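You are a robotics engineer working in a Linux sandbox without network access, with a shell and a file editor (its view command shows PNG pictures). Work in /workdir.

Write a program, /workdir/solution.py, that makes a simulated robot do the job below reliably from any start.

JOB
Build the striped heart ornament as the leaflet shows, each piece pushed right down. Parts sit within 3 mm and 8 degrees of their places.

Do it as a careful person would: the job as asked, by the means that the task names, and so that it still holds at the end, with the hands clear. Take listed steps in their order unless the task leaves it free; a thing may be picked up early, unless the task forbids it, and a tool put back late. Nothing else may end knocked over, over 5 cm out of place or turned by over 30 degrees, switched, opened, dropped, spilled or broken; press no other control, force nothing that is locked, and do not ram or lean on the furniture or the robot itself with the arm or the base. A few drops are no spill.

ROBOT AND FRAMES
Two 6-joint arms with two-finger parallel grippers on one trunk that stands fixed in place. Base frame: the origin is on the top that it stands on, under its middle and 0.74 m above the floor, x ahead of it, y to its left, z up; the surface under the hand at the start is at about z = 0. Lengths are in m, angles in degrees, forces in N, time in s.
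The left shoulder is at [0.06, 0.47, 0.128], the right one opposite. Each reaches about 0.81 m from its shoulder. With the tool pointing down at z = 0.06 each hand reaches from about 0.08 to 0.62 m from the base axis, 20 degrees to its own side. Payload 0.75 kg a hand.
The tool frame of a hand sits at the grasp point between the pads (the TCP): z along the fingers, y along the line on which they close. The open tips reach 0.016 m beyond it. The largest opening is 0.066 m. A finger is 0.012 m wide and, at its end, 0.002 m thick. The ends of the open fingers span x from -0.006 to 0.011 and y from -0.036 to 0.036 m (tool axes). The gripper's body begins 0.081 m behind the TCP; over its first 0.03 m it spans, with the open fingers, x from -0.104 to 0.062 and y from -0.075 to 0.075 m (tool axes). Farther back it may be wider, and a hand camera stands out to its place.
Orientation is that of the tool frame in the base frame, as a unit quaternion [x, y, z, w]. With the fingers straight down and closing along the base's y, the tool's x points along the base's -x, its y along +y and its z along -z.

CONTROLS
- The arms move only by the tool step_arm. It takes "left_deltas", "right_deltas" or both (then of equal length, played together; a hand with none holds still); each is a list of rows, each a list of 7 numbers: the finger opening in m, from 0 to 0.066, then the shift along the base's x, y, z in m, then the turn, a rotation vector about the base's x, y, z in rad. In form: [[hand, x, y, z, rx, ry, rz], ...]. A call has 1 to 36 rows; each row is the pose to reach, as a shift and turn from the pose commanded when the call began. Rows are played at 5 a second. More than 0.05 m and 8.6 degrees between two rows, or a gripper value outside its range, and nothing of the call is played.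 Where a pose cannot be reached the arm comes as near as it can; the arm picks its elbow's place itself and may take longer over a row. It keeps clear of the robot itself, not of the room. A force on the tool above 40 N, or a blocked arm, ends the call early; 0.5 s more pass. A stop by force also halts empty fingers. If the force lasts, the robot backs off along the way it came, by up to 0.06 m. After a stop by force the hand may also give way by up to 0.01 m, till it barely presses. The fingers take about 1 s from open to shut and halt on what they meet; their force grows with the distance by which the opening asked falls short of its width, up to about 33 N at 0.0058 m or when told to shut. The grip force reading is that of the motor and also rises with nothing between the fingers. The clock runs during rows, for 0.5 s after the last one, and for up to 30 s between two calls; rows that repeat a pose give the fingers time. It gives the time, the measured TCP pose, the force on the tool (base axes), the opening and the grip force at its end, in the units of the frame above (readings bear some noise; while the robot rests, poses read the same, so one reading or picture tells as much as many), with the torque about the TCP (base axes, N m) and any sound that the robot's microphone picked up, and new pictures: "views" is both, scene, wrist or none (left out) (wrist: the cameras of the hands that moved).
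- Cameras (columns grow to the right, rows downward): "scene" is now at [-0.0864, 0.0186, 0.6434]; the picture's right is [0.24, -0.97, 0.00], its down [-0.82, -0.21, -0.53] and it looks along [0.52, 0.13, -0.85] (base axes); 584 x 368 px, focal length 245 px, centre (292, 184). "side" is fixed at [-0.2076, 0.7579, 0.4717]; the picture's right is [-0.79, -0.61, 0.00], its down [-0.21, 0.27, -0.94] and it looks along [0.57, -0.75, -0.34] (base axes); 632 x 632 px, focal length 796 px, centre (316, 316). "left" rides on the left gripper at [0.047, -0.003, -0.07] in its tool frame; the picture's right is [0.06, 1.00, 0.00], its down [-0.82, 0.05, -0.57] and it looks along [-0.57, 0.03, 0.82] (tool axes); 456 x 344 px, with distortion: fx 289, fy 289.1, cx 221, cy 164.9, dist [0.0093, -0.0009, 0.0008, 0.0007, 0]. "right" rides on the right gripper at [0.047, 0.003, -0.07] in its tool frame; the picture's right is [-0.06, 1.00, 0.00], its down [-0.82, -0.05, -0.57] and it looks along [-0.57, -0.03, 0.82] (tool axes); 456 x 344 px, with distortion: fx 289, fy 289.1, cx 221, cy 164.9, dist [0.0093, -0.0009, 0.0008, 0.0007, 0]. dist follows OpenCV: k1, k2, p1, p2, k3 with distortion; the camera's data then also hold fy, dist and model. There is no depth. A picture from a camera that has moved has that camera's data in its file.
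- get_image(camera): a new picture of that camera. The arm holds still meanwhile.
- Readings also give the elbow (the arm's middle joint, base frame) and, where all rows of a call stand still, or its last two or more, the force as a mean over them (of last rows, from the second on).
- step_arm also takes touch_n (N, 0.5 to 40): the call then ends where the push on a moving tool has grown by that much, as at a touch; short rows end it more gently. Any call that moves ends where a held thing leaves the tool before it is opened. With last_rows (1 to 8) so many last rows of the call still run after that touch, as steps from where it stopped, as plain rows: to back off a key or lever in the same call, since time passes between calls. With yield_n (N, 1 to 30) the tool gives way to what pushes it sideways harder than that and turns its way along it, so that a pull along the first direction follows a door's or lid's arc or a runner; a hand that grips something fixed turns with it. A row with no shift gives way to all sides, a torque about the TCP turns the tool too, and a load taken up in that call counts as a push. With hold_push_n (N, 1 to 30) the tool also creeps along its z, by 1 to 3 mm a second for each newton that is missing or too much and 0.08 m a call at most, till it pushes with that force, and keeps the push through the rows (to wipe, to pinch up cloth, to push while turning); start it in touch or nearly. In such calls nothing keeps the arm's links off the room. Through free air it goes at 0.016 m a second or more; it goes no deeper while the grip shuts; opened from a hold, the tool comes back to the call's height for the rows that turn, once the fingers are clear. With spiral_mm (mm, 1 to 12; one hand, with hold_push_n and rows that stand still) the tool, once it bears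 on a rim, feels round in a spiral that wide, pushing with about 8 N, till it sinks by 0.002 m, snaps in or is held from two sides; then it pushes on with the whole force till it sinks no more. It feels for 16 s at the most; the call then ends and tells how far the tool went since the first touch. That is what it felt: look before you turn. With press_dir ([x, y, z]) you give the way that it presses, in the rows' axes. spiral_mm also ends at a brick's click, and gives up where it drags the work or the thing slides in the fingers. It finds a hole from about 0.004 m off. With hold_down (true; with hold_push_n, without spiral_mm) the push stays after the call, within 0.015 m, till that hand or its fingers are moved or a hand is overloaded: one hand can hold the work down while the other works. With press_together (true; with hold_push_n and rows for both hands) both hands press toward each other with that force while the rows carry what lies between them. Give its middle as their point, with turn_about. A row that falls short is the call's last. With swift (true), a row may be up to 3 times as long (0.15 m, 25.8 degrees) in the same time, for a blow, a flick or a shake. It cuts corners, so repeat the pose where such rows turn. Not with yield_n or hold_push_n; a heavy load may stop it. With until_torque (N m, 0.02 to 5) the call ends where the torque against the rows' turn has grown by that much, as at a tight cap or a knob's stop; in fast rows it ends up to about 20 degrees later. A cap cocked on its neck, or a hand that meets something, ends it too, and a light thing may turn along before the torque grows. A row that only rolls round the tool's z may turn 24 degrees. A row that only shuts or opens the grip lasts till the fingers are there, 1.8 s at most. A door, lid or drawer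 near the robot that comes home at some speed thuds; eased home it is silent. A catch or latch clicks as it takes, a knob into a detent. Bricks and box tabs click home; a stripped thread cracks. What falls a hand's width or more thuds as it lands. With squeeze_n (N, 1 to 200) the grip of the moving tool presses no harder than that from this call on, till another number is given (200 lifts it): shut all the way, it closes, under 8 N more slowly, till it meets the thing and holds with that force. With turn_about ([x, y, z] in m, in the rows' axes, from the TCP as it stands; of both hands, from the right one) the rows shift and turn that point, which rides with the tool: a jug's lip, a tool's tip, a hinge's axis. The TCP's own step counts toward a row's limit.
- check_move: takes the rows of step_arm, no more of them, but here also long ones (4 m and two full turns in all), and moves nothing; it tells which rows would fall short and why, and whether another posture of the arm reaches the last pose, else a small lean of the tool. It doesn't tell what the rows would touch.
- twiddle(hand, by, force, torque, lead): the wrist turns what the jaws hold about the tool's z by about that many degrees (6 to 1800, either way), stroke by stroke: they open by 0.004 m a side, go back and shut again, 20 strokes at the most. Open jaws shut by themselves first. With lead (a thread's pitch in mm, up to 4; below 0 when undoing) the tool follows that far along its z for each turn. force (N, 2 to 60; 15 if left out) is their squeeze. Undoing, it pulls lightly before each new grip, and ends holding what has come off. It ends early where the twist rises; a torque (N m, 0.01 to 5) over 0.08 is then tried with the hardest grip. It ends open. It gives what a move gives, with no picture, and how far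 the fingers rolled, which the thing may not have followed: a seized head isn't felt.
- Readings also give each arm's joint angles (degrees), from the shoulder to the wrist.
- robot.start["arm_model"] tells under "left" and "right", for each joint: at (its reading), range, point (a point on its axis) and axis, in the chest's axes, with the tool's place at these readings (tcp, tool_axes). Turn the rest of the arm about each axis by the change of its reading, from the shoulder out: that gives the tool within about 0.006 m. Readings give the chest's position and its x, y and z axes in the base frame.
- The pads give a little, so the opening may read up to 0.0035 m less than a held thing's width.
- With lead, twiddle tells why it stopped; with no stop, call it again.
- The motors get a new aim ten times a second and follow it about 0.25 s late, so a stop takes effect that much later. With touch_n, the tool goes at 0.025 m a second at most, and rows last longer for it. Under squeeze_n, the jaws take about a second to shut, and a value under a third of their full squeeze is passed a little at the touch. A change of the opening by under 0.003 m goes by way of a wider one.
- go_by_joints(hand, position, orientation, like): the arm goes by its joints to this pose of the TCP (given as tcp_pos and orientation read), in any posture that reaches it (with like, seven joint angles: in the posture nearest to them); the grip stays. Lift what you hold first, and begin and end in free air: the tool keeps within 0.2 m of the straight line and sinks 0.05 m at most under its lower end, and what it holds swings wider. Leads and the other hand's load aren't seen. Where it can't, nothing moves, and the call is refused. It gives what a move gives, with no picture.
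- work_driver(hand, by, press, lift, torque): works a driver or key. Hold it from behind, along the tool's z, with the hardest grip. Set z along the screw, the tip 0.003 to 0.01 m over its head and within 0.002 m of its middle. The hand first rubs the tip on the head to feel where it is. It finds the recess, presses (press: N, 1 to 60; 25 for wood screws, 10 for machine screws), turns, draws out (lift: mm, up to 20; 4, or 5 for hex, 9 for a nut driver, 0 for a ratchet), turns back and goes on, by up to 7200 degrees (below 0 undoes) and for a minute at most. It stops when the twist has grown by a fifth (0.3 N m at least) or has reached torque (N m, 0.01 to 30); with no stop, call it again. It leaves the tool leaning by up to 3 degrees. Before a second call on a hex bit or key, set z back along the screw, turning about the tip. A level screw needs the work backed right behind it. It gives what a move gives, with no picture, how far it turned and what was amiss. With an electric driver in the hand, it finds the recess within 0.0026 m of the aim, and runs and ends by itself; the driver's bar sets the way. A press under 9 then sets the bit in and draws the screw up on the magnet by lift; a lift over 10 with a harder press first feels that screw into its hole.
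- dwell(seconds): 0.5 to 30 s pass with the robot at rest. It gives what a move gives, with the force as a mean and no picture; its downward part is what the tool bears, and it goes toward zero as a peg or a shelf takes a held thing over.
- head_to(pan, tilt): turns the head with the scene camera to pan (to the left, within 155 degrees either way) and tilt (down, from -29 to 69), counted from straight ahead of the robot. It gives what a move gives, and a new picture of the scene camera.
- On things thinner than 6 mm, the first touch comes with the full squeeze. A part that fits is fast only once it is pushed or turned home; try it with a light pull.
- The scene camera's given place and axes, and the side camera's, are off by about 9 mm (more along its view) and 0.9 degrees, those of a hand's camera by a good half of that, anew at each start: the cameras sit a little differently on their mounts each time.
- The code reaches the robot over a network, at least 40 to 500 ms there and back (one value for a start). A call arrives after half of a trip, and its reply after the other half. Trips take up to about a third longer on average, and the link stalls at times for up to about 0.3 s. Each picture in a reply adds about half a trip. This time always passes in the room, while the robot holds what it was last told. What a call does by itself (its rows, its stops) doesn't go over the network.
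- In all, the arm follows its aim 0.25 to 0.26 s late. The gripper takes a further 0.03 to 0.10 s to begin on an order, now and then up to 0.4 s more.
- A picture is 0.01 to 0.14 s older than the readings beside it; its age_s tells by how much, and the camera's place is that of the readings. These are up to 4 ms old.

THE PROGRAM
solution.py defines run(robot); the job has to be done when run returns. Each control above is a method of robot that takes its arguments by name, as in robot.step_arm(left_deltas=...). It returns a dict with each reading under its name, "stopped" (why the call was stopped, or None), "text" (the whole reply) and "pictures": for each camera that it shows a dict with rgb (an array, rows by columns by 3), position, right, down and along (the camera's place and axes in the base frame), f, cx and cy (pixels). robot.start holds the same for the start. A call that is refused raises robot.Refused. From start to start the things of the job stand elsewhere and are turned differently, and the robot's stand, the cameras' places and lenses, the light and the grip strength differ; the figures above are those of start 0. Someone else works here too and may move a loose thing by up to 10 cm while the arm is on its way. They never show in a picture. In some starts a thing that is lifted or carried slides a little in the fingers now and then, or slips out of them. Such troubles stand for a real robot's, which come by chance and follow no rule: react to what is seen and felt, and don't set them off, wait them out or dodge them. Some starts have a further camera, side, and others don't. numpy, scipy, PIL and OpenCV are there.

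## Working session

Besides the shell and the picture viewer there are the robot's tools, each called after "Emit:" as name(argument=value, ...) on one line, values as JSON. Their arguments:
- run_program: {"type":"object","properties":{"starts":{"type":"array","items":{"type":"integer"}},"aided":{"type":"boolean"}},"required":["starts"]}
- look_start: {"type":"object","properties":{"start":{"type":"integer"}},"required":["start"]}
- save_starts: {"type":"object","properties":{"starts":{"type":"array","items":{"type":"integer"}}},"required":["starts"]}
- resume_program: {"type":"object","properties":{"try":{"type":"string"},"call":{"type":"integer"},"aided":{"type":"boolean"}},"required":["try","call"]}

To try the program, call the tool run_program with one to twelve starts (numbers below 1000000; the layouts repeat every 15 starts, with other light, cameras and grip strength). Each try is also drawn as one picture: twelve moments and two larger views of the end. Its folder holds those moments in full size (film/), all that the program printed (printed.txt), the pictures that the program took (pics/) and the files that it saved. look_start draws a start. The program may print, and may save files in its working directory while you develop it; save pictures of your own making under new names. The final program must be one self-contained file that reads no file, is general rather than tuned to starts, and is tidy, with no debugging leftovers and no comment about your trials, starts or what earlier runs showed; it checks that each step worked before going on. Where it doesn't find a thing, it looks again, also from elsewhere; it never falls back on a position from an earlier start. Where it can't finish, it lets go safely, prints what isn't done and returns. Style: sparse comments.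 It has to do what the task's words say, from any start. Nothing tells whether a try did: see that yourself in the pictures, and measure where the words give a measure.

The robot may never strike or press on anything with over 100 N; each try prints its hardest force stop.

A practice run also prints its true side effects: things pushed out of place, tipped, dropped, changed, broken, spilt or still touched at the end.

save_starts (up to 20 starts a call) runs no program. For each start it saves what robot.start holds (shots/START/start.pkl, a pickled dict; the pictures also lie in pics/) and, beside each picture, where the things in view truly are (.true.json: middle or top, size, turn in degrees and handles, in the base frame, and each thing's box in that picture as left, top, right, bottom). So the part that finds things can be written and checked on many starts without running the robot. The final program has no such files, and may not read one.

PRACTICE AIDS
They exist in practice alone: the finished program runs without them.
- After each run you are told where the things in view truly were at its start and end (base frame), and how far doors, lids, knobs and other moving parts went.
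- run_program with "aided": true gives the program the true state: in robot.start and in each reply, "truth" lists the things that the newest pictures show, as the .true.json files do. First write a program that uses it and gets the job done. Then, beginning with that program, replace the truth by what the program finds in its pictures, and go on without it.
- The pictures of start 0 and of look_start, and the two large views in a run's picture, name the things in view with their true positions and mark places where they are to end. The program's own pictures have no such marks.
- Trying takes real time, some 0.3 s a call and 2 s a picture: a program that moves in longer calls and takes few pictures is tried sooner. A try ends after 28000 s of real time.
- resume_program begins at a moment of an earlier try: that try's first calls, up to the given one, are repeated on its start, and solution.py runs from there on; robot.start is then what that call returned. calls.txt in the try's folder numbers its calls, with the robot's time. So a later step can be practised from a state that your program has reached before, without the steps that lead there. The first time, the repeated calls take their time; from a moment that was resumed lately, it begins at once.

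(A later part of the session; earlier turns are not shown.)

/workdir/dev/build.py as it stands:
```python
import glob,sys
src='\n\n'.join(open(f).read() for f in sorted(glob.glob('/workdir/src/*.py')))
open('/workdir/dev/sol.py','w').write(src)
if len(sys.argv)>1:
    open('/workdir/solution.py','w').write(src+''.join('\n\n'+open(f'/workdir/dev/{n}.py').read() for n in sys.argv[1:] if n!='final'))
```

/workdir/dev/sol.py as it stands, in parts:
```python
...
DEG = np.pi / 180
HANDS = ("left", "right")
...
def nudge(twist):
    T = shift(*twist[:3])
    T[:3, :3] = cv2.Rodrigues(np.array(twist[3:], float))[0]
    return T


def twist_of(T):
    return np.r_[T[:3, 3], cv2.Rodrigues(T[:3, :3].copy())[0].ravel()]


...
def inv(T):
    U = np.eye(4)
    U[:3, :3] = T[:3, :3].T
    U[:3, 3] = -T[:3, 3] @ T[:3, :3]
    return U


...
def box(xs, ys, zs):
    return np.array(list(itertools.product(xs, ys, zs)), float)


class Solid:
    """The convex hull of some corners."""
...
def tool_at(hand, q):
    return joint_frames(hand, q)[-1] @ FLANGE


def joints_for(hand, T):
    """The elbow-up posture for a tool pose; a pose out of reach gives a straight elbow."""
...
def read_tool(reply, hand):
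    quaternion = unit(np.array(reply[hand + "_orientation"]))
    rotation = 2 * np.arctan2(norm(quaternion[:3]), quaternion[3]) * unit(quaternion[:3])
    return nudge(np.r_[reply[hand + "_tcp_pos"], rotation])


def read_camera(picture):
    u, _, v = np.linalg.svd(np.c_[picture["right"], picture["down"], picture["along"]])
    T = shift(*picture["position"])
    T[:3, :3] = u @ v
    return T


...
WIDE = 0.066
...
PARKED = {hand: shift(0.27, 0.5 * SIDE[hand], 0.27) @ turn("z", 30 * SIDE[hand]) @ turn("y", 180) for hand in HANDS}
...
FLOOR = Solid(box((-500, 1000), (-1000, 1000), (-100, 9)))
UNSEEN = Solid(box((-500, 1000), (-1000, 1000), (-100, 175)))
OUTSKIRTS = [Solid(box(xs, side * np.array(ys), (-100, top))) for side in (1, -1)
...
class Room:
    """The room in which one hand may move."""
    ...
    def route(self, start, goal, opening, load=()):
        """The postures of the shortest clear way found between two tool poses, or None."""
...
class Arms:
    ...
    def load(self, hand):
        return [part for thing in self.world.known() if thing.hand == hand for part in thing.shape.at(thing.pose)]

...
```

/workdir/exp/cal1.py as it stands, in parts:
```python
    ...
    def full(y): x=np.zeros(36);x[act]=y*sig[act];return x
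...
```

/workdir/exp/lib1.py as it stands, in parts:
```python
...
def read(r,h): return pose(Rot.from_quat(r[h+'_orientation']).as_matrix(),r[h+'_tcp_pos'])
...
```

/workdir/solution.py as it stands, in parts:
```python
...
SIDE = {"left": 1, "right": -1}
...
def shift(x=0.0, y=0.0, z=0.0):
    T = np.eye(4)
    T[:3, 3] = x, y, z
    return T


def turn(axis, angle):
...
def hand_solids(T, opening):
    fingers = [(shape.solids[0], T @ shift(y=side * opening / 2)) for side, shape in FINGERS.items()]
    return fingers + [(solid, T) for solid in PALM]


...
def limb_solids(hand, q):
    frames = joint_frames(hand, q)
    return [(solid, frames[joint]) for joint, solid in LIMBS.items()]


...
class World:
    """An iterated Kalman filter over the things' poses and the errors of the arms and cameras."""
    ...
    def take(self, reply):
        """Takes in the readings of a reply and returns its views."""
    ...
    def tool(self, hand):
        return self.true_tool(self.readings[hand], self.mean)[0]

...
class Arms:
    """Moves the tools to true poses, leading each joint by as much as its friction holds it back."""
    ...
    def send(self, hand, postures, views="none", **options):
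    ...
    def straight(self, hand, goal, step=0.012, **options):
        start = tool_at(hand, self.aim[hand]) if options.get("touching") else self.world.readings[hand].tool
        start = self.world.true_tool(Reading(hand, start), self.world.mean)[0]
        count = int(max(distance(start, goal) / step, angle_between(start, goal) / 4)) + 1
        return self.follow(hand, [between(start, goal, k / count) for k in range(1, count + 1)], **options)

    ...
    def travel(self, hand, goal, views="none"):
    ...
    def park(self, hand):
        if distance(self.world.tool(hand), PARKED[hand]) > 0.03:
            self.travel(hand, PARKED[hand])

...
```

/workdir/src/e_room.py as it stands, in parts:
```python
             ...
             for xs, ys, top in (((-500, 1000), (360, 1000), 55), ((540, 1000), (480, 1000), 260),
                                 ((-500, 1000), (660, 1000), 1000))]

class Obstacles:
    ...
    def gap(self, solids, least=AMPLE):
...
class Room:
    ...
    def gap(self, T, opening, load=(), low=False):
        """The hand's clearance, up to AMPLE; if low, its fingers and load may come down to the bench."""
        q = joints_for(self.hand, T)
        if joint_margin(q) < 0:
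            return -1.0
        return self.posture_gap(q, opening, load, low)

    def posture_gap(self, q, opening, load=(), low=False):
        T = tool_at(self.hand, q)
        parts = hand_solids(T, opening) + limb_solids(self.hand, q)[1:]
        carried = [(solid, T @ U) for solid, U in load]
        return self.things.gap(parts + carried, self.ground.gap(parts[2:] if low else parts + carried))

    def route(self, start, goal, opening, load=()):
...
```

View /workdir/v/m.png

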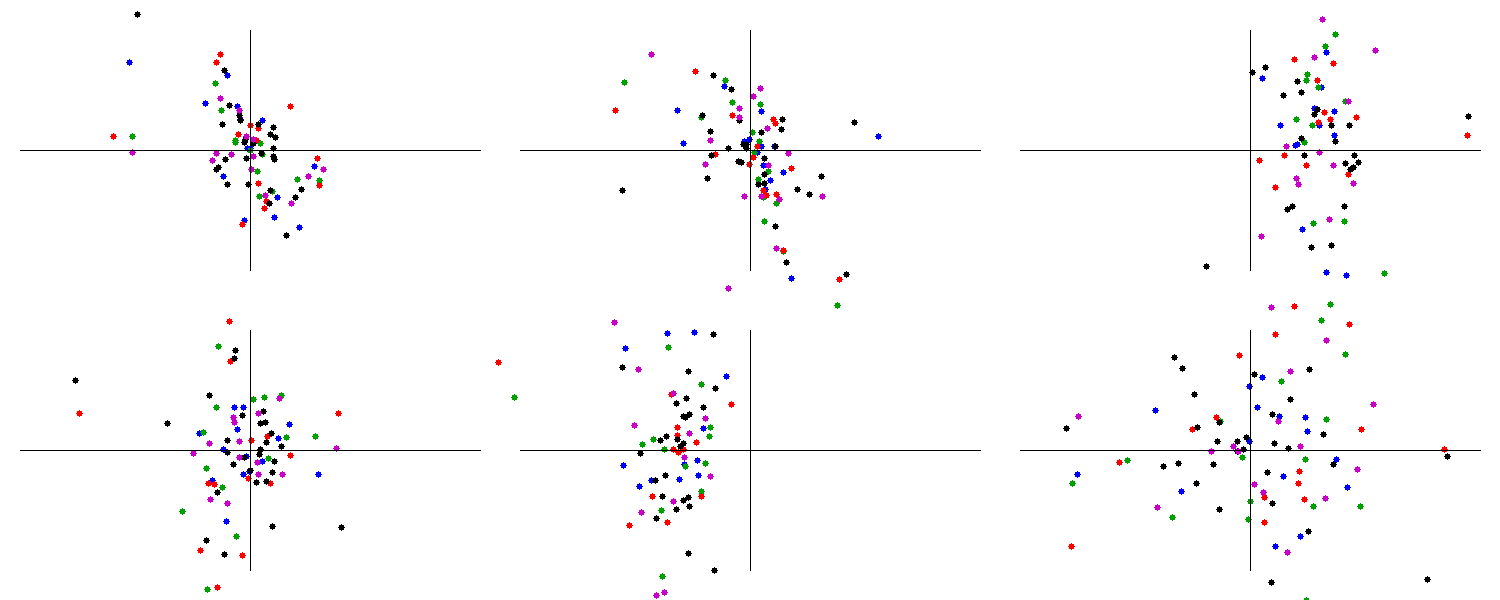

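```bash
cd /workdir/dev && cat > t1.py <<'E'
from sol import *
import pickle,glob
np.set_printoptions(precision=3,suppress=True,linewidth=200)
def J(r,h):
    q=np.delete(r[h+'_joint angles'],2);return q*([-1,1,1,-1,1,-1] if h=='left' else 1)
for s in (0,4,10):
    L=pickle.load(open(f'../runs/010_start{s}/log.pkl','rb'))
    for h in HANDS:
        R=[x[2] for x in L if x[0] in('step_arm','start')]
        d=np.array([joints_for(h,read_tool(r,h))-J(r,h) for r in R]);print(s,h,'tcp-J',d.mean(0),d.std(0))
        R=[r for r in R if h in r['pictures']]
        m=np.array([twist_of(inv(tool_at(h,J(r,h)))@read_camera(r['pictures'][h])) for r in R])
        d=np.array([joints_for(h,read_camera(r['pictures'][h])@inv(nudge(m.mean(0))))-J(r,h) for r in R]);print('   cam-J',d.std(0),m.mean(0)*1000)
    print(L[0][2]['chest position'],L[0][2]['chest axes'])
print({k:v for k,v in R[1]['pictures'][h].items() if k!='rgb'})
E
python3 t1.py
```

```text
0 left tcp-J [-0.003 -0.002 -0.015  0.036  0.027 -0.066] [0.04  0.039 0.063 0.062 0.074 0.081]
   cam-J [0.137 0.05  0.083 0.044 0.098 0.108] [  47.663   -2.96   -70.49  -490.443 -462.507 1459.681]
0 right tcp-J [-0.116 -0.03  -0.028  0.029 -0.055 -0.04 ] [0.072 0.037 0.032 0.043 0.064 0.069]
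   cam-J [0.081 0.039 0.054 0.038 0.062 0.049] [  47.416    3.043  -70.48  -470.505 -498.773 1575.56 ]
[0.0001, -0.0001, 0.1281] [[1.0, 0.0004, 0.0], [-0.0004, 1.0, 0.0], [0.0, 0.0, 1.0]]
4 left tcp-J [ 0.001 -0.009  0.006  0.005 -0.009 -0.038] [0.064 0.041 0.057 0.094 0.057 0.098]
   cam-J [0.075 0.088 0.119 0.069 0.094 0.116] [  47.537   -2.769  -70.633 -491.418 -461.95  1459.694]
4 right tcp-J [ 0.01   0.029 -0.001 -0.065  0.078  0.107] [0.02  0.048 0.039 0.043 0.069 0.07 ]
   cam-J [0.082 0.083 0.094 0.036 0.021 0.108] [  46.395    2.906  -69.1   -468.847 -498.351 1576.962]
[0.0001, -0.0, 0.1281] [[1.0, 0.0004, 0.0], [-0.0004, 1.0, 0.0], [0.0, 0.0, 1.0]]
10 left tcp-J [ 0.001 -0.032  0.018  0.013 -0.04  -0.035] [0.05  0.062 0.074 0.056 0.083 0.072]
   cam-J [0.102 0.108 0.139 0.034 0.079 0.065] [  47.661   -2.83   -70.567 -491.043 -461.633 1458.31 ]
10 right tcp-J [ 0.037 -0.006  0.02  -0.027 -0.023  0.062] [0.03  0.048 0.071 0.041 0.095 0.046]
   cam-J [0.045 0.042 0.065 0.056 0.042 0.073] [  47.405    2.839  -70.504 -469.38  -499.294 1574.99 ]
[0.0001, -0.0, 0.128] [[1.0, 0.0004, 0.0], [-0.0004, 1.0, 0.0], [0.0, 0.0, 1.0]]
{'position': array([ 0.4  , -0.124,  0.346]), 'right': array([ 0.74 ,  0.671, -0.053]), 'down': array([ 0.667, -0.742, -0.067]), 'along': array([-0.084,  0.014, -0.996]), 'f': 289.0, 'cx': 221.0, 'cy': 164.9, 'fy': 289.1, 'dist': array([ 0.009, -0.001,  0.001,  0.001,  0.   ]), 'model': 'radial', 'age_s': 0.103}
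```

```bash
cd /workdir && ls -l --time-style=full-iso runs/010*/log.pkl runs/010_start0/solution.py | cut -c30- && python3 - <<'E'
p='src/e_room.py';s=open(p).read()
s=s.replace("((-500, 1000), (660, 1000), 1000))]","((-500, 1000), (645, 1000), 1000))]")
s=s.replace('''        parts = hand_solids(T, opening) + limb_solids(self.hand, q)[1:]
        carried = [(solid, T @ U) for solid, U in load]
        return self.things.gap(parts + carried, self.ground.gap(parts[2:] if low else parts + carried))
''','''        upper_arm, forearm = limb_solids(self.hand, q)
        parts = [(solid, T @ U) for solid, U in load] + hand_solids(T, opening) + [forearm]
        return self.things.gap(parts, self.ground.gap(parts[len(load) + 2 if low else 0:] + [upper_arm]))
''')
open(p,'w').write(s)
E
cat > dev/fric.py <<'E'
import pickle
def run(robot):
    out=[]
    try:
        w=World([],robot.start);w.surveyed=False;w.take(robot.start);a=Arms(robot,w)
        for h in HANDS: w.mounts[h]*=12
        a.park('right');h='left'
        T=shift(.3,.1*SIDE[h],.25)@turn('z',90*SIDE[h])@turn('y',210);a.travel(h,T,'wrist')
        q0=a.aim[h].copy()
        for k in list(range(1,9))+list(range(7,-9,-1))+list(range(-7,5)):
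            a.send(h,[q0+k*np.array([.07,.15,.15,.07,.07,.07])]*3,'wrist');out.append(('s',a.aim[h]-q0,w.readings[h].q-q0))
        a.send(h,[q0]*3,'wrist')
        g=np.random.default_rng(1)
        for k in range(21):
            p=w.readings[h].q;U=shift(*g.normal(0,.0012,2),-.005*(k%7))@T;a.straight(h,U,.003,views='wrist');out.append(('r',joints_for(h,U)-p,w.readings[h].q-p,(w.tool(h)-U)[:3,3]))
    finally: pickle.dump(out,open('log.pkl','wb'))
E
python3 dev/build.py fric
```

```text
3583 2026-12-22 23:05:47.483100421 +0000 runs/010_start0/log.pkl
8941 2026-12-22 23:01:38.740578786 +0000 runs/010_start0/solution.py
4857 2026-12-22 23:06:28.947098559 +0000 runs/010_start10/log.pkl
3351 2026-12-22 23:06:02.447099749 +0000 runs/010_start12/log.pkl
1713 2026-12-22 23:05:41.167100705 +0000 runs/010_start4/log.pkl
7102 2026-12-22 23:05:28.191101288 +0000 runs/010_start8/log.pkl
```

Emit:
run_program(starts=[1,2], aided=true)

```text
start 1: the program crashed; ended at 0 s after 0 calls; force stops 0; side effects: none; picture: runs/011_start1/film.png
truly, at the start (base frame, m): square dowel middle [0.255, 0.18, 0.09], turned -90.0 degrees; wooden spool middle [0.294, -0.135, 0.026], turned -70.0 degrees; purple heart slat middle [0.277, -0.303, 0.021], turned -167.0 degrees; blue heart slat middle [0.377, 0.303, 0.021], turned -89.0 degrees; white heart slat middle [0.44, -0.2, 0.021], turned -87.0 degrees; teal heart slat middle [0.216, 0.285, 0.021], turned 113.0 degrees; pink heart slat middle [0.37, -0.259, 0.027], turned -101.0 degrees; red heart lobe middle [0.447, 0.263, 0.029], turned 127.0 degrees; red heart lobe middle [0.431, 0.019, 0.029], turned 125.0 degrees; cast oval base middle [0.31, 0.035, 0.025], turned -90.0 degrees; heart project board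 middle [0.35, 0.035, 0.015], turned -90.0 degrees; tea towel middle [0.357, -0.45, 0.021], its own corners [[0.471, -0.361, 0.014], [0.468, -0.447, 0.01], [0.261, -0.543, 0.001], [0.388, -0.409, 0.046]], 21% lying open; striped ornament leaflet middle [0.596, 0.035, 0.133], turned -90.0 degrees
truly, at the end (base frame, m): square dowel middle [0.255, 0.18, 0.09], turned -90.0 degrees; wooden spool middle [0.294, -0.135, 0.026], turned -70.0 degrees; purple heart slat middle [0.277, -0.303, 0.021], turned -167.0 degrees; blue heart slat middle [0.377, 0.303, 0.021], turned -89.0 degrees; white heart slat middle [0.44, -0.2, 0.021], turned -87.0 degrees; teal heart slat middle [0.216, 0.285, 0.021], turned 113.0 degrees; pink heart slat middle [0.37, -0.259, 0.027], turned -101.0 degrees; red heart lobe middle [0.447, 0.263, 0.029], turned 127.0 degrees; red heart lobe middle [0.431, 0.019, 0.029], turned 125.0 degrees; cast oval base middle [0.31, 0.035, 0.025], turned -90.0 degrees; heart project board middle [0.35, 0.035, 0.015], turned -90.0 degrees; tea towel middle [0.357, -0.45, 0.021], its own corners [[0.471, -0.361, 0.014], [0.468, -0.447, 0.01], [0.261, -0.543, 0.001], [0.388, -0.409, 0.046]], 21% lying open; striped ornament leaflet middle [0.596, 0.035, 0.133], turned -90.0 degrees
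Traceback (most recent call last):
  File "solution.py", line 1039, in run
    a.park('right');h='left'
    ~~~~~~^^^^^^^^^
  File "solution.py", line 1023, in park
    self.travel(hand, PARKED[hand])
    ~~~~~~~~~~~^^^^^^^^^^^^^^^^^^^^
  File "solution.py", line 1012, in travel
    raise Setback(f"the {hand} arm finds no clear way")
<run_path>.Setback: the right arm finds no clear way

start 2: the program crashed; ended at 0 s after 0 calls; force stops 0; side effects: none; picture: runs/011_start2/film.png
truly, at the start (base frame, m): square dowel middle [0.255, 0.18, 0.09], turned -90.0 degrees; wooden spool middle [0.317, -0.082, 0.026], turned 166.0 degrees; purple heart slat middle [0.237, -0.103, 0.021], turned -83.0 degrees; blue heart slat middle [0.287, 0.277, 0.021], turned -92.0 degrees; white heart slat middle [0.432, -0.137, 0.021], turned 92.0 degrees; teal heart slat middle [0.44, 0.255, 0.021], turned -88.0 degrees; pink heart slat middle [0.37, -0.205, 0.027], turned -93.0 degrees; red heart lobe middle [0.085, 0.189, 0.02], turned 38.0 degrees; red heart lobe middle [0.206, -0.255, 0.029], turned -61.0 degrees; cast oval base middle [0.31, 0.035, 0.025], turned -90.0 degrees; heart project board middle [0.35, 0.035, 0.015], turned -90.0 degrees; tea towel middle [0.357, -0.45, 0.021], its own corners [[0.47, -0.361, 0.014], [0.467, -0.447, 0.01], [0.261, -0.543, 0.001], [0.388, -0.409, 0.046]], 21% lying open; striped ornament leaflet middle [0.596, 0.035, 0.133], turned -90.0 degrees; thread spool middle [0.66, -0.515, 0.022], turned 90.0 degrees
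truly, at the end (base frame, m): square dowel middle [0.255, 0.18, 0.09], turned -90.0 degrees; wooden spool middle [0.317, -0.082, 0.026], turned 166.0 degrees; purple heart slat middle [0.237, -0.103, 0.021], turned -83.0 degrees; blue heart slat middle [0.287, 0.277, 0.021], turned -92.0 degrees; white heart slat middle [0.432, -0.137, 0.021], turned 92.0 degrees; teal heart slat middle [0.44, 0.255, 0.021], turned -88.0 degrees; pink heart slat middle [0.37, -0.205, 0.027], turned -93.0 degrees; red heart lobe middle [0.085, 0.189, 0.02], turned 38.0 degrees; red heart lobe middle [0.206, -0.255, 0.029], turned -61.0 degrees; cast oval base middle [0.31, 0.035, 0.025], turned -90.0 degrees; heart project board middle [0.35, 0.035, 0.015], turned -90.0 degrees; tea towel middle [0.357, -0.45, 0.021], its own corners [[0.47, -0.361, 0.014], [0.467, -0.447, 0.01], [0.261, -0.543, 0.001], [0.388, -0.409, 0.046]], 21% lying open; striped ornament leaflet middle [0.596, 0.035, 0.133], turned -90.0 degrees; thread spool middle [0.66, -0.515, 0.022], turned 90.0 degrees
Traceback (most recent call last):
  File "solution.py", line 1039, in run
    a.park('right');h='left'
    ~~~~~~^^^^^^^^^
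  File "solution.py", line 1023, in park
    self.travel(hand, PARKED[hand])
    ~~~~~~~~~~~^^^^^^^^^^^^^^^^^^^^
  File "solution.py", line 1012, in travel
    raise Setback(f"the {hand} arm finds no clear way")
<run_path>.Setback: the right arm finds no clear way
```

```bash
cd /workdir/dev && cat > t1.py <<'E'
from sol import *
import pickle,glob
np.set_printoptions(precision=2,suppress=True,linewidth=200)
im=np.full((600,1800,3),255,np.uint8)
for f,col in zip(sorted(glob.glob('../runs/*/log.pkl'))[-2:],[(255,0,0),(0,0,255)]):
    L=pickle.load(open(f,'rb'))
    S=np.array([x[1:] for x in L if x[0]=='s']);R=np.array([x[1:3] for x in L if x[0]=='r']);E=np.array([x[3] for x in L if x[0]=='r'])*1e3
    print(f,np.sqrt((E**2).mean(0)),abs(E).max(0))
    for j in range(6):
        k=110 if j in(1,2) else 230
        P=np.int32(np.c_[j*300+150+S[:,0,j]*k,150-S[:,1,j]*k]);cv2.polylines(im,[P],False,col)
        for p in P: cv2.circle(im,tuple(p),2,col,-1)
        for w,g in R[:,:,j]: cv2.circle(im,(int(j*300+150+w*120),int(450-(g-w)*400)),3,col,-1)
for j in range(6):
    cv2.line(im,(j*300+150,0),(j*300+150,600),(0,0,0))
for y in(150,450): cv2.line(im,(0,y),(1800,y),(0,0,0))
for y in(410,490): cv2.line(im,(0,y),(1800,y),(200,200,200))
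cv2.imwrite('../v/m.png',im)
E
python3 t1.py
```

```text
/workdir/dev/t1.py:8: RuntimeWarning: Mean of empty slice.
  print(f,np.sqrt((E**2).mean(0)),abs(E).max(0))
numpy/_core/_methods.py:144: RuntimeWarning: invalid value encountered in scalar divide
  ret = ret.dtype.type(ret / rcount)
Traceback (most recent call last):
  File "/workdir/dev/t1.py", line 8, in <module>
    print(f,np.sqrt((E**2).mean(0)),abs(E).max(0))
                                    ~~~~~~~~~~^^^
ValueError: zero-size array to reduction operation maximum which has no identity
```

View /workdir/v/m.png

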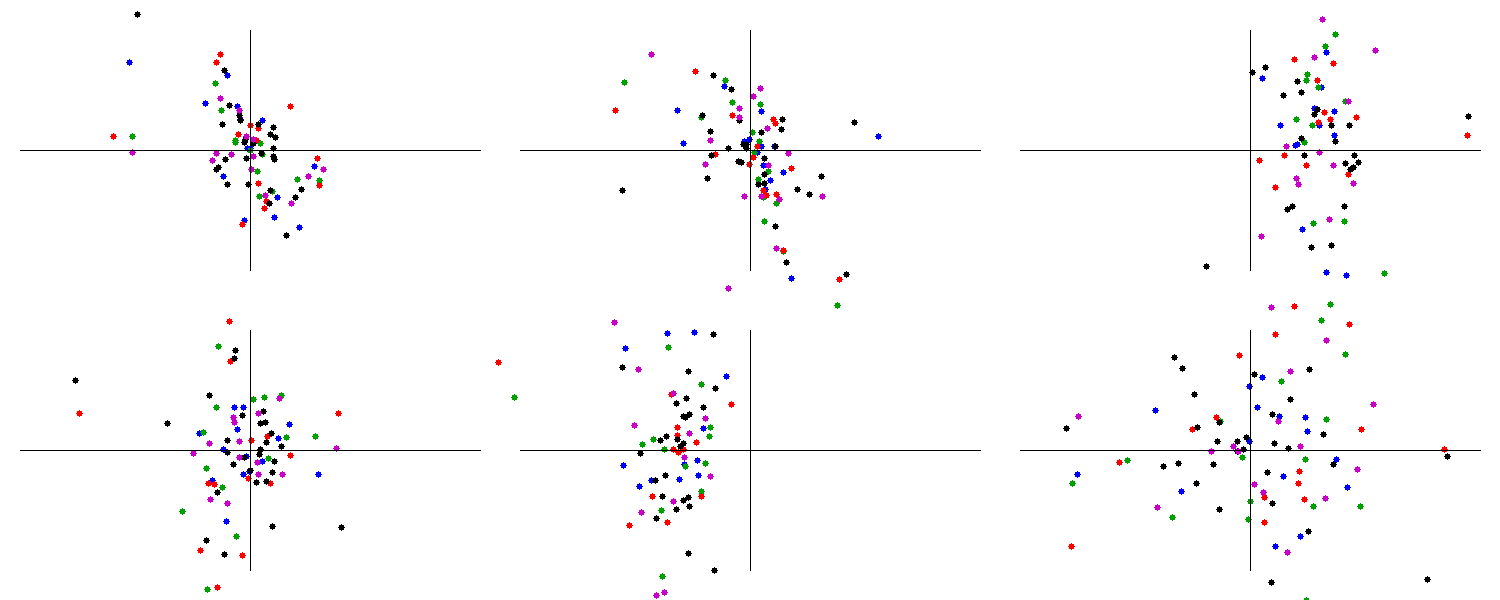

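```bash
cd /workdir && python3 - <<'E'
p='src/e_room.py';s=open(p).read()
s=s.replace("UNSEEN = Solid(box((-500, 1000), (-1000, 1000), (-100, 175)))","UNSEEN = Solid(box([0], (-250, 250), (-100, 175)), box((270, 1000), (-460, 460), (-100, 175)))")
open(p,'w').write(s)
E
python3 dev/build.py fric; cd dev; python3 -c "
from sol import *
import pickle
for s in range(15):
  w=World([],pickle.load(open(f'../shots/{s}/start.pkl','rb')));w.surveyed=False
  print([len(Room(w,h).route(w.tool(h),PARKED[h],WIDE)) for h in HANDS],end='')
"
```

```text
[2, 2][2, 2][2, 2][2, 2][2, 2][2, 2][2, 2][2, 2][2, 2][2, 2][2, 2][2, 2][2, 2][2, 2][2, 2]
```

Emit:
run_program(starts=[1,2], aided=true)

```text
start 1: the program ran to its end; ended at 117 s after 60 calls; force stops 0; side effects: none; picture: runs/012_start1/film.png
truly, at the start (base frame, m): square dowel middle [0.255, 0.18, 0.09], turned -90.0 degrees; wooden spool middle [0.294, -0.135, 0.026], turned -70.0 degrees; purple heart slat middle [0.277, -0.303, 0.021], turned -167.0 degrees; blue heart slat middle [0.377, 0.303, 0.021], turned -89.0 degrees; white heart slat middle [0.44, -0.2, 0.021], turned -87.0 degrees; teal heart slat middle [0.216, 0.285, 0.021], turned 113.0 degrees; pink heart slat middle [0.37, -0.259, 0.027], turned -101.0 degrees; red heart lobe middle [0.447, 0.263, 0.029], turned 127.0 degrees; red heart lobe middle [0.431, 0.019, 0.029], turned 125.0 degrees; cast oval base middle [0.31, 0.035, 0.025], turned -90.0 degrees; heart project board middle [0.35, 0.035, 0.015], turned -90.0 degrees; tea towel middle [0.357, -0.45, 0.021], its own corners [[0.471, -0.361, 0.014], [0.468, -0.447, 0.01], [0.261, -0.543, 0.001], [0.388, -0.409, 0.046]], 21% lying open; striped ornament leaflet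 middle [0.596, 0.035, 0.133], turned -90.0 degrees
truly, at the end (base frame, m): square dowel middle [0.255, 0.18, 0.09], turned -90.0 degrees; wooden spool middle [0.294, -0.135, 0.026], turned -70.0 degrees; purple heart slat middle [0.277, -0.303, 0.021], turned -167.0 degrees; blue heart slat middle [0.377, 0.303, 0.021], turned -89.0 degrees; white heart slat middle [0.44, -0.2, 0.021], turned -87.0 degrees; teal heart slat middle [0.216, 0.285, 0.021], turned 113.0 degrees; pink heart slat middle [0.37, -0.259, 0.027], turned -101.0 degrees; red heart lobe middle [0.447, 0.263, 0.029], turned 127.0 degrees; red heart lobe middle [0.431, 0.019, 0.029], turned 125.0 degrees; cast oval base middle [0.31, 0.035, 0.025], turned -90.0 degrees; heart project board middle [0.35, 0.035, 0.015], turned -90.0 degrees; tea towel middle [0.357, -0.45, 0.021], its own corners [[0.471, -0.361, 0.014], [0.468, -0.447, 0.01], [0.261, -0.543, 0.001], [0.388, -0.409, 0.046]], 21% lying open; striped ornament leaflet middle [0.596, 0.035, 0.133], turned -90.0 degrees

start 2: the program ran to its end; ended at 107 s after 60 calls; force stops 0; side effects: none; picture: runs/012_start2/film.png
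truly, at the start (base frame, m): square dowel middle [0.255, 0.18, 0.09], turned -90.0 degrees; wooden spool middle [0.317, -0.082, 0.026], turned 166.0 degrees; purple heart slat middle [0.237, -0.103, 0.021], turned -83.0 degrees; blue heart slat middle [0.287, 0.277, 0.021], turned -92.0 degrees; white heart slat middle [0.432, -0.137, 0.021], turned 92.0 degrees; teal heart slat middle [0.44, 0.255, 0.021], turned -88.0 degrees; pink heart slat middle [0.37, -0.205, 0.027], turned -93.0 degrees; red heart lobe middle [0.085, 0.189, 0.02], turned 38.0 degrees; red heart lobe middle [0.206, -0.255, 0.029], turned -61.0 degrees; cast oval base middle [0.31, 0.035, 0.025], turned -90.0 degrees; heart project board middle [0.35, 0.035, 0.015], turned -90.0 degrees; tea towel middle [0.357, -0.45, 0.021], its own corners [[0.47, -0.361, 0.014], [0.467, -0.447, 0.01], [0.261, -0.543, 0.001], [0.388, -0.409, 0.046]], 21% lying open; striped ornament leaflet middle [0.596, 0.035, 0.133], turned -90.0 degrees; thread spool middle [0.66, -0.515, 0.022], turned 90.0 degrees
truly, at the end (base frame, m): square dowel middle [0.255, 0.18, 0.09], turned -90.0 degrees; wooden spool middle [0.317, -0.082, 0.026], turned 166.0 degrees; purple heart slat middle [0.237, -0.103, 0.021], turned -83.0 degrees; blue heart slat middle [0.287, 0.277, 0.021], turned -92.0 degrees; white heart slat middle [0.432, -0.137, 0.021], turned 92.0 degrees; teal heart slat middle [0.44, 0.255, 0.021], turned -88.0 degrees; pink heart slat middle [0.37, -0.205, 0.027], turned -93.0 degrees; red heart lobe middle [0.085, 0.189, 0.02], turned 38.0 degrees; red heart lobe middle [0.206, -0.255, 0.029], turned -61.0 degrees; cast oval base middle [0.31, 0.035, 0.025], turned -90.0 degrees; heart project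 board middle [0.35, 0.035, 0.015], turned -90.0 degrees; tea towel middle [0.357, -0.45, 0.021], its own corners [[0.47, -0.361, 0.014], [0.467, -0.447, 0.01], [0.261, -0.543, 0.001], [0.388, -0.409, 0.046]], 21% lying open; striped ornament leaflet middle [0.596, 0.035, 0.133], turned -90.0 degrees
```

```bash
cd /workdir/dev && python3 t1.py
```

```text
../runs/012_start1/log.pkl [1.11 0.81 1.46] [2.71 1.82 3.14]
../runs/012_start2/log.pkl [0.89 1.1  1.71] [1.92 2.92 3.64]
```

View /workdir/v/m.png

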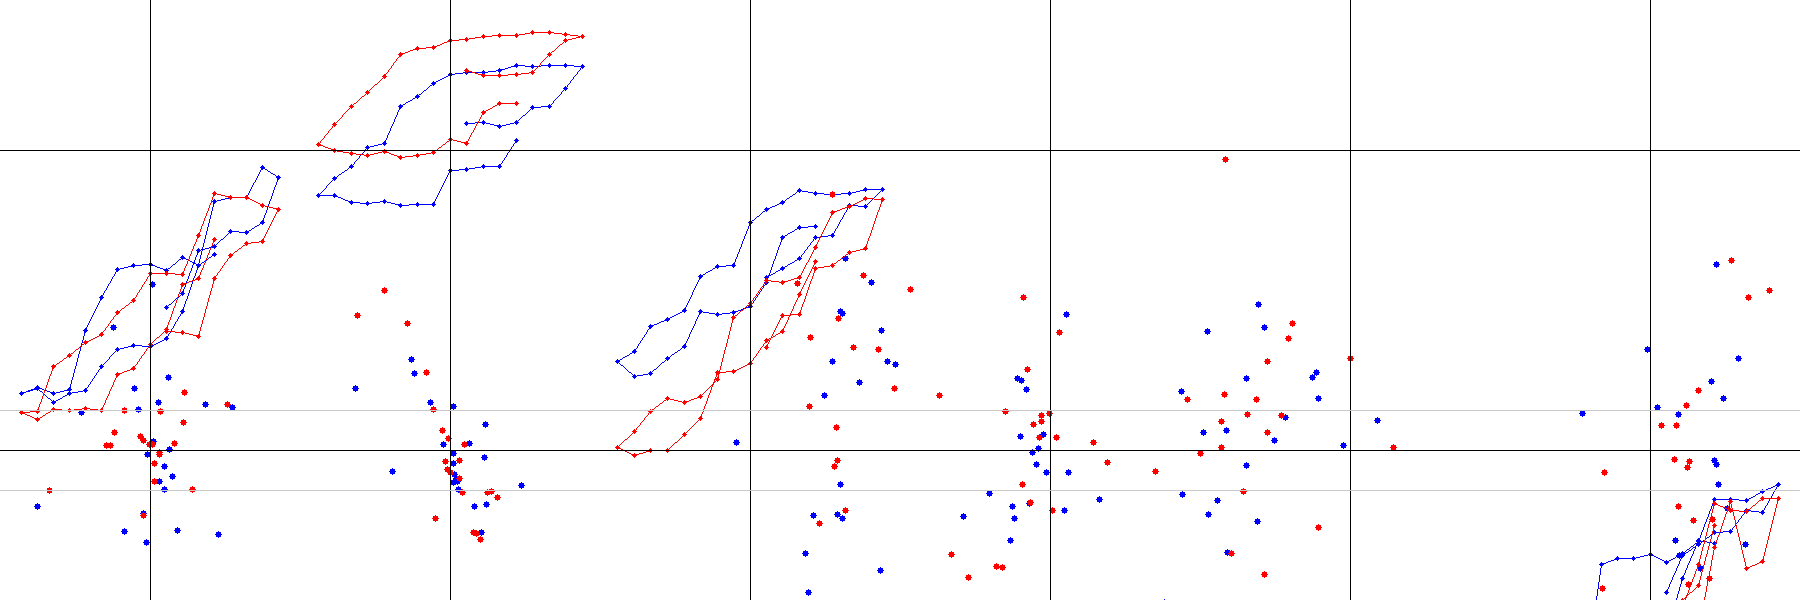

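```bash
cd /workdir/dev && cat > t2.py <<'E'
from sol import *
import pickle,glob
np.set_printoptions(precision=2,suppress=True,linewidth=200,floatmode='fixed',sign=' ')
L=pickle.load(open('../runs/012_start1/log.pkl','rb'))
q0=joints_for('left',shift(.3,.1,.25)@turn('z',90)@turn('y',210))
S=np.array([x[1:] for x in L if x[0]=='s'])
for c,m in S:
    A,B=tool_at('left',q0+c),tool_at('left',q0+m)
    print(f'{c[0]:5.2f} {c[1]:5.2f}',m,(B-A)[:3,3]*1e3,twist_of(B@inv(A))[3:]/DEG)
E
python3 t2.py; head -c 600 ../runs/012_start1/calls.txt
```

```text
 0.07  0.15 [-0.68  0.24 -1.16  1.99  1.76 -1.92] [-1.88  1.16  3.68] [ 1.54 -0.23  0.39]
 0.14  0.30 [-0.62  0.25 -1.08  2.01  1.66 -1.76] [-1.66  0.66  5.45] [ 1.23 -0.48  0.36]
 0.21  0.45 [-0.44  0.22 -0.98  1.91  2.02 -1.71] [-2.14  1.59  7.08] [ 1.15 -0.33  0.40]
 0.28  0.60 [-0.42  0.25 -0.80  1.99  1.94 -1.66] [-2.26  1.31  7.87] [ 0.99 -0.47  0.41]
 0.35  0.75 [-0.36  0.39 -0.78  2.13  2.31 -1.66] [-2.57  1.78  8.42] [ 1.15 -0.42  0.36]
 0.42  0.90 [-0.36  0.40 -0.51  2.14  2.02 -1.57] [-2.69  1.05  9.18] [ 0.85 -0.62  0.39]
 0.49  1.05 [-0.32  0.56 -0.52  2.17  2.32 -1.58] [-3.16  0.91  9.91] [ 0.88 -0.51  0.35]
 0.56  1.20 [-0.12  0.76 -0.36  2.21  2.52 -1.45] [-2.64  1.59  9.35] [ 1.00 -0.39  0.39]
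 0.49  1.05 [-0.08  0.76 -0.36  2.43  2.69 -1.49] [-2.02  3.34  6.66] [ 1.58 -0.27  0.38]
 0.42  0.90 [-0.21  0.76 -0.40  2.42  2.52 -1.52] [-2.07  3.07  4.87] [ 1.75 -0.22  0.32]
 0.35  0.75 [-0.21  0.76 -0.40  2.33  2.50 -1.52] [-1.95  3.60  2.80] [ 1.98 -0.02  0.31]
 0.28  0.60 [-0.22  0.77 -0.40  1.96  1.99 -1.52] [-1.34  2.36  1.33] [ 1.71  0.12  0.45]
 0.21  0.45 [-0.50  0.72 -0.37  2.19  1.96 -1.70] [-2.34  2.45 -0.93] [ 2.13  0.15  0.33]
 0.14  0.30 [-0.47  0.71 -0.48  2.20  1.82 -1.75] [-1.23  2.78 -2.24] [ 2.27  0.16  0.44]
 0.07  0.15 [-0.52  0.71 -0.54  1.94  1.90 -1.79] [-1.92  2.75 -3.94] [ 2.42  0.54  0.38]
 0.00  0.00 [-0.50  0.69 -0.65  1.76  1.90 -1.76] [-1.63  2.92 -5.15] [ 2.53  0.73  0.36]
-0.07 -0.15 [-0.50  0.61 -1.05  1.75  1.99 -1.78] [-0.84  2.97 -4.41] [ 2.55  0.65  0.33]
-0.14 -0.30 [-0.52  0.49 -1.06  1.61  1.82 -1.78] [-0.66  3.09 -5.36] [ 2.55  0.72  0.35]
-0.21 -0.45 [-0.64  0.40 -1.15  1.55  1.78 -1.80] [-1.08  2.95 -6.30] [ 2.67  0.79  0.26]
-0.28 -0.60 [-0.79  0.05 -1.46  1.57  1.39 -2.30] [-0.50  2.07 -3.53] [ 2.23  0.50  0.67]
-0.35 -0.75 [-1.04  0.02 -1.54  1.74  1.37 -2.48] [-1.23  1.84 -5.25] [ 2.56  0.54  0.57]
-0.42 -0.90 [-1.06 -0.15 -1.60  1.69  1.29 -2.48] [-1.00  2.28 -5.70] [ 2.62  0.53  0.57]
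-0.49 -1.05 [-1.03 -0.26 -1.83  1.59  1.33 -2.44] [-0.49  2.55 -5.57] [ 2.63  0.53  0.54]
-0.56 -1.20 [-1.06 -0.41 -1.93  1.55  1.34 -2.47] [-0.43  3.06 -6.12] [ 2.75  0.58  0.52]
-0.49 -1.05 [-1.04 -0.41 -2.06  1.40  0.98 -2.44] [ 0.06  1.16 -2.25] [ 1.96  0.23  0.65]
-0.42 -0.90 [-1.10 -0.48 -2.03  1.29  0.99 -2.50] [-1.18  0.32  0.47] [ 1.56  0.17  0.64]
-0.35 -0.75 [-1.06 -0.49 -1.90  1.61  0.96 -2.43] [-0.75  0.68  1.71] [ 1.51 -0.20  0.66]
-0.28 -0.60 [-1.04 -0.47 -1.78  1.78  1.24 -2.41] [-1.48  1.26  2.57] [ 1.60 -0.24  0.57]
-0.21 -0.45 [-0.94 -0.51 -1.47  1.70  0.97 -2.15] [-1.38  1.08  3.47] [ 1.26 -0.44  0.55]
-0.14 -0.30 [-0.87 -0.50 -1.50  1.67  1.42 -2.15] [-2.34  1.52  5.41] [ 1.22 -0.32  0.49]
-0.07 -0.15 [-0.85 -0.50 -1.47  1.78  1.41 -2.13] [-2.38  1.18  7.42] [ 0.99 -0.56  0.50]
 0.00  0.00 [-0.85 -0.18 -1.42  1.80  1.70 -2.15] [-3.01  0.74  6.58] [ 1.17 -0.30  0.43]
 0.07  0.15 [-0.82 -0.17 -1.21  1.88  1.65 -2.13] [-3.21  0.71  7.40] [ 1.04 -0.42  0.47]
 0.14  0.30 [-0.70 -0.15 -0.79  2.00  1.53 -1.86] [-3.02  1.39  6.82] [ 1.05 -0.58  0.41]
 0.21  0.45 [-0.50 -0.15 -0.70  1.85  1.66 -1.70] [-2.89  1.66  8.51] [ 0.79 -0.56  0.44]
 0.28  0.60 [-0.46  0.08 -0.70  1.87  1.84 -1.71] [-2.98  1.22  8.74] [ 0.79 -0.47  0.45]
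1 4.2 s step_arm
2 9.7 s step_arm
3 11.3 s step_arm
4 12.8 s step_arm
5 14.3 s step_arm
6 15.9 s step_arm
7 17.4 s step_arm
8 18.9 s step_arm
9 20.5 s step_arm
10 22.2 s step_arm
11 23.8 s step_arm
12 25.3 s step_arm
13 26.8 s step_arm
14 28.4 s step_arm
15 29.9 s step_arm
16 31.4 s step_arm
17 33.0 s step_arm
18 34.5 s step_arm
19 36.0 s step_arm
20 37.6 s step_arm
21 39.1 s step_arm
22 40.6 s step_arm
23 42.2 s step_arm
24 43.7 s step_arm
25 45.3 s step_arm
26 46.8 s step_arm
27 48.3 s step_arm
28 49.9 s step_arm
29 51.5 s step_arm
30 53.1 s step_arm
31 54.6 s step_arm
32 56.2 s step_arm
33 
```

```bash
cd /workdir && cat > dev/fric.py <<'E'
import pickle
np.set_printoptions(precision=2,suppress=True,linewidth=200,floatmode='fixed',sign=' ')
def run(robot):
    f=open('log.txt','w')
    w=World([],robot.start);w.surveyed=False;w.take(robot.start);a=Arms(robot,w)
    for h in HANDS: w.mounts[h]*=12
    a.park('right');h='left'
    T=shift(.3,.1*SIDE[h],.29)@turn('z',90*SIDE[h])@turn('y',210);a.travel(h,T,'wrist')
    def test(name,rows,n=9,**kw):
        Q=[];P=[]
        for k in range(n+1):
            w.take(robot.step_arm(left_deltas=[[.066,*r,0,0,0] for r in rows],views='wrist',**kw));Q.append(w.readings[h].q);P.append(w.tool(h)[:3,3]*1e3)
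        Q=np.diff(Q,axis=0)[1:];P=np.diff(P,axis=0)[1:]
        print(name,'dq std',Q.std(0),'dp',P.mean(0),P.std(0),file=f,flush=True)
    test('zero',[[0,0,0]]*2,6)
    test('tiny1',[[0,0,1e-5]])
    test('tiny8',[[0,0,1e-5]]*8)
    test('down1',[[0,0,-.003]])
    test('back',[[.01,.01,.02],[.005,.005,.01],[0,0,0],[0,0,0],[0,0,0],[0,0,0]])
    test('down8',[[0,0,-.003*k/8] for k in range(1,9)])
    a.travel(h,T)
    test('touch',[[0,0,-.003]]*2,touch_n=30)
    test('yield',[[0,0,-.003]]*2,yield_n=30)
E
python3 dev/build.py fric
```

```text
(no output)
```

Emit:
run_program(starts=[1], aided=true)

```text
start 1: the program ran to its end; ended at 143 s after 80 calls; force stops 0; side effects: none; picture: runs/013_start1/film.png
truly, at the start (base frame, m): square dowel middle [0.255, 0.18, 0.09], turned -90.0 degrees; wooden spool middle [0.294, -0.135, 0.026], turned -70.0 degrees; purple heart slat middle [0.277, -0.303, 0.021], turned -167.0 degrees; blue heart slat middle [0.377, 0.303, 0.021], turned -89.0 degrees; white heart slat middle [0.44, -0.2, 0.021], turned -87.0 degrees; teal heart slat middle [0.216, 0.285, 0.021], turned 113.0 degrees; pink heart slat middle [0.37, -0.259, 0.027], turned -101.0 degrees; red heart lobe middle [0.447, 0.263, 0.029], turned 127.0 degrees; red heart lobe middle [0.431, 0.019, 0.029], turned 125.0 degrees; cast oval base middle [0.31, 0.035, 0.025], turned -90.0 degrees; heart project board middle [0.35, 0.035, 0.015], turned -90.0 degrees; tea towel middle [0.357, -0.45, 0.021], its own corners [[0.471, -0.361, 0.014], [0.468, -0.447, 0.01], [0.261, -0.543, 0.001], [0.388, -0.409, 0.046]], 21% lying open; striped ornament leaflet middle [0.596, 0.035, 0.133], turned -90.0 degrees
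truly, at the end (base frame, m): square dowel middle [0.255, 0.18, 0.09], turned -90.0 degrees; wooden spool middle [0.294, -0.135, 0.026], turned -70.0 degrees; purple heart slat middle [0.277, -0.303, 0.021], turned -167.0 degrees; blue heart slat middle [0.377, 0.303, 0.021], turned -89.0 degrees; white heart slat middle [0.44, -0.2, 0.021], turned -87.0 degrees; teal heart slat middle [0.216, 0.285, 0.021], turned 113.0 degrees; pink heart slat middle [0.37, -0.259, 0.027], turned -101.0 degrees; red heart lobe middle [0.447, 0.263, 0.029], turned 127.0 degrees; red heart lobe middle [0.431, 0.019, 0.029], turned 125.0 degrees; cast oval base middle [0.31, 0.035, 0.025], turned -90.0 degrees; heart project board middle [0.35, 0.035, 0.015], turned -90.0 degrees; tea towel middle [0.357, -0.45, 0.021], its own corners [[0.471, -0.361, 0.014], [0.468, -0.447, 0.01], [0.261, -0.543, 0.001], [0.388, -0.409, 0.046]], 21% lying open; striped ornament leaflet middle [0.596, 0.035, 0.133], turned -90.0 degrees
```

```bash
cd /workdir && cat $(ls -d runs/* | tail -1)/log.txt
```

```text
zero dq std [ 0.01  0.01  0.02  0.01  0.02  0.01] dp [ 0.01 -0.00  0.06] [ 0.01  0.04  0.05]
tiny1 dq std [ 0.01  0.00  0.01  0.01  0.01  0.01] dp [ 0.02  0.01  0.04] [ 0.03  0.04  0.05]
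tiny8 dq std [ 0.01  0.01  0.01  0.00  0.01  0.01] dp [-0.01 -0.01  0.02] [ 0.04  0.08  0.07]
down1 dq std [ 0.03  0.02  0.16  0.02  0.11  0.07] dp [ 0.09 -0.04 -3.21] [ 0.23  0.21  0.84]
back dq std [ 0.29  0.02  0.32  0.12  0.27  0.30] dp [ 0.17  0.12  0.61] [ 1.44  1.16  1.85]
down8 dq std [ 0.02  0.03  0.18  0.03  0.15  0.06] dp [-0.12  0.15 -3.20] [ 0.28  0.31  0.96]
touch dq std [ 0.06  0.03  0.14  0.04  0.11  0.10] dp [ 0.11  0.08 -3.02] [ 0.30  0.27  0.69]
yield dq std [ 0.02  0.02  0.14  0.03  0.06  0.11] dp [-0.08  0.03 -2.56] [ 0.21  0.34  0.79]
```

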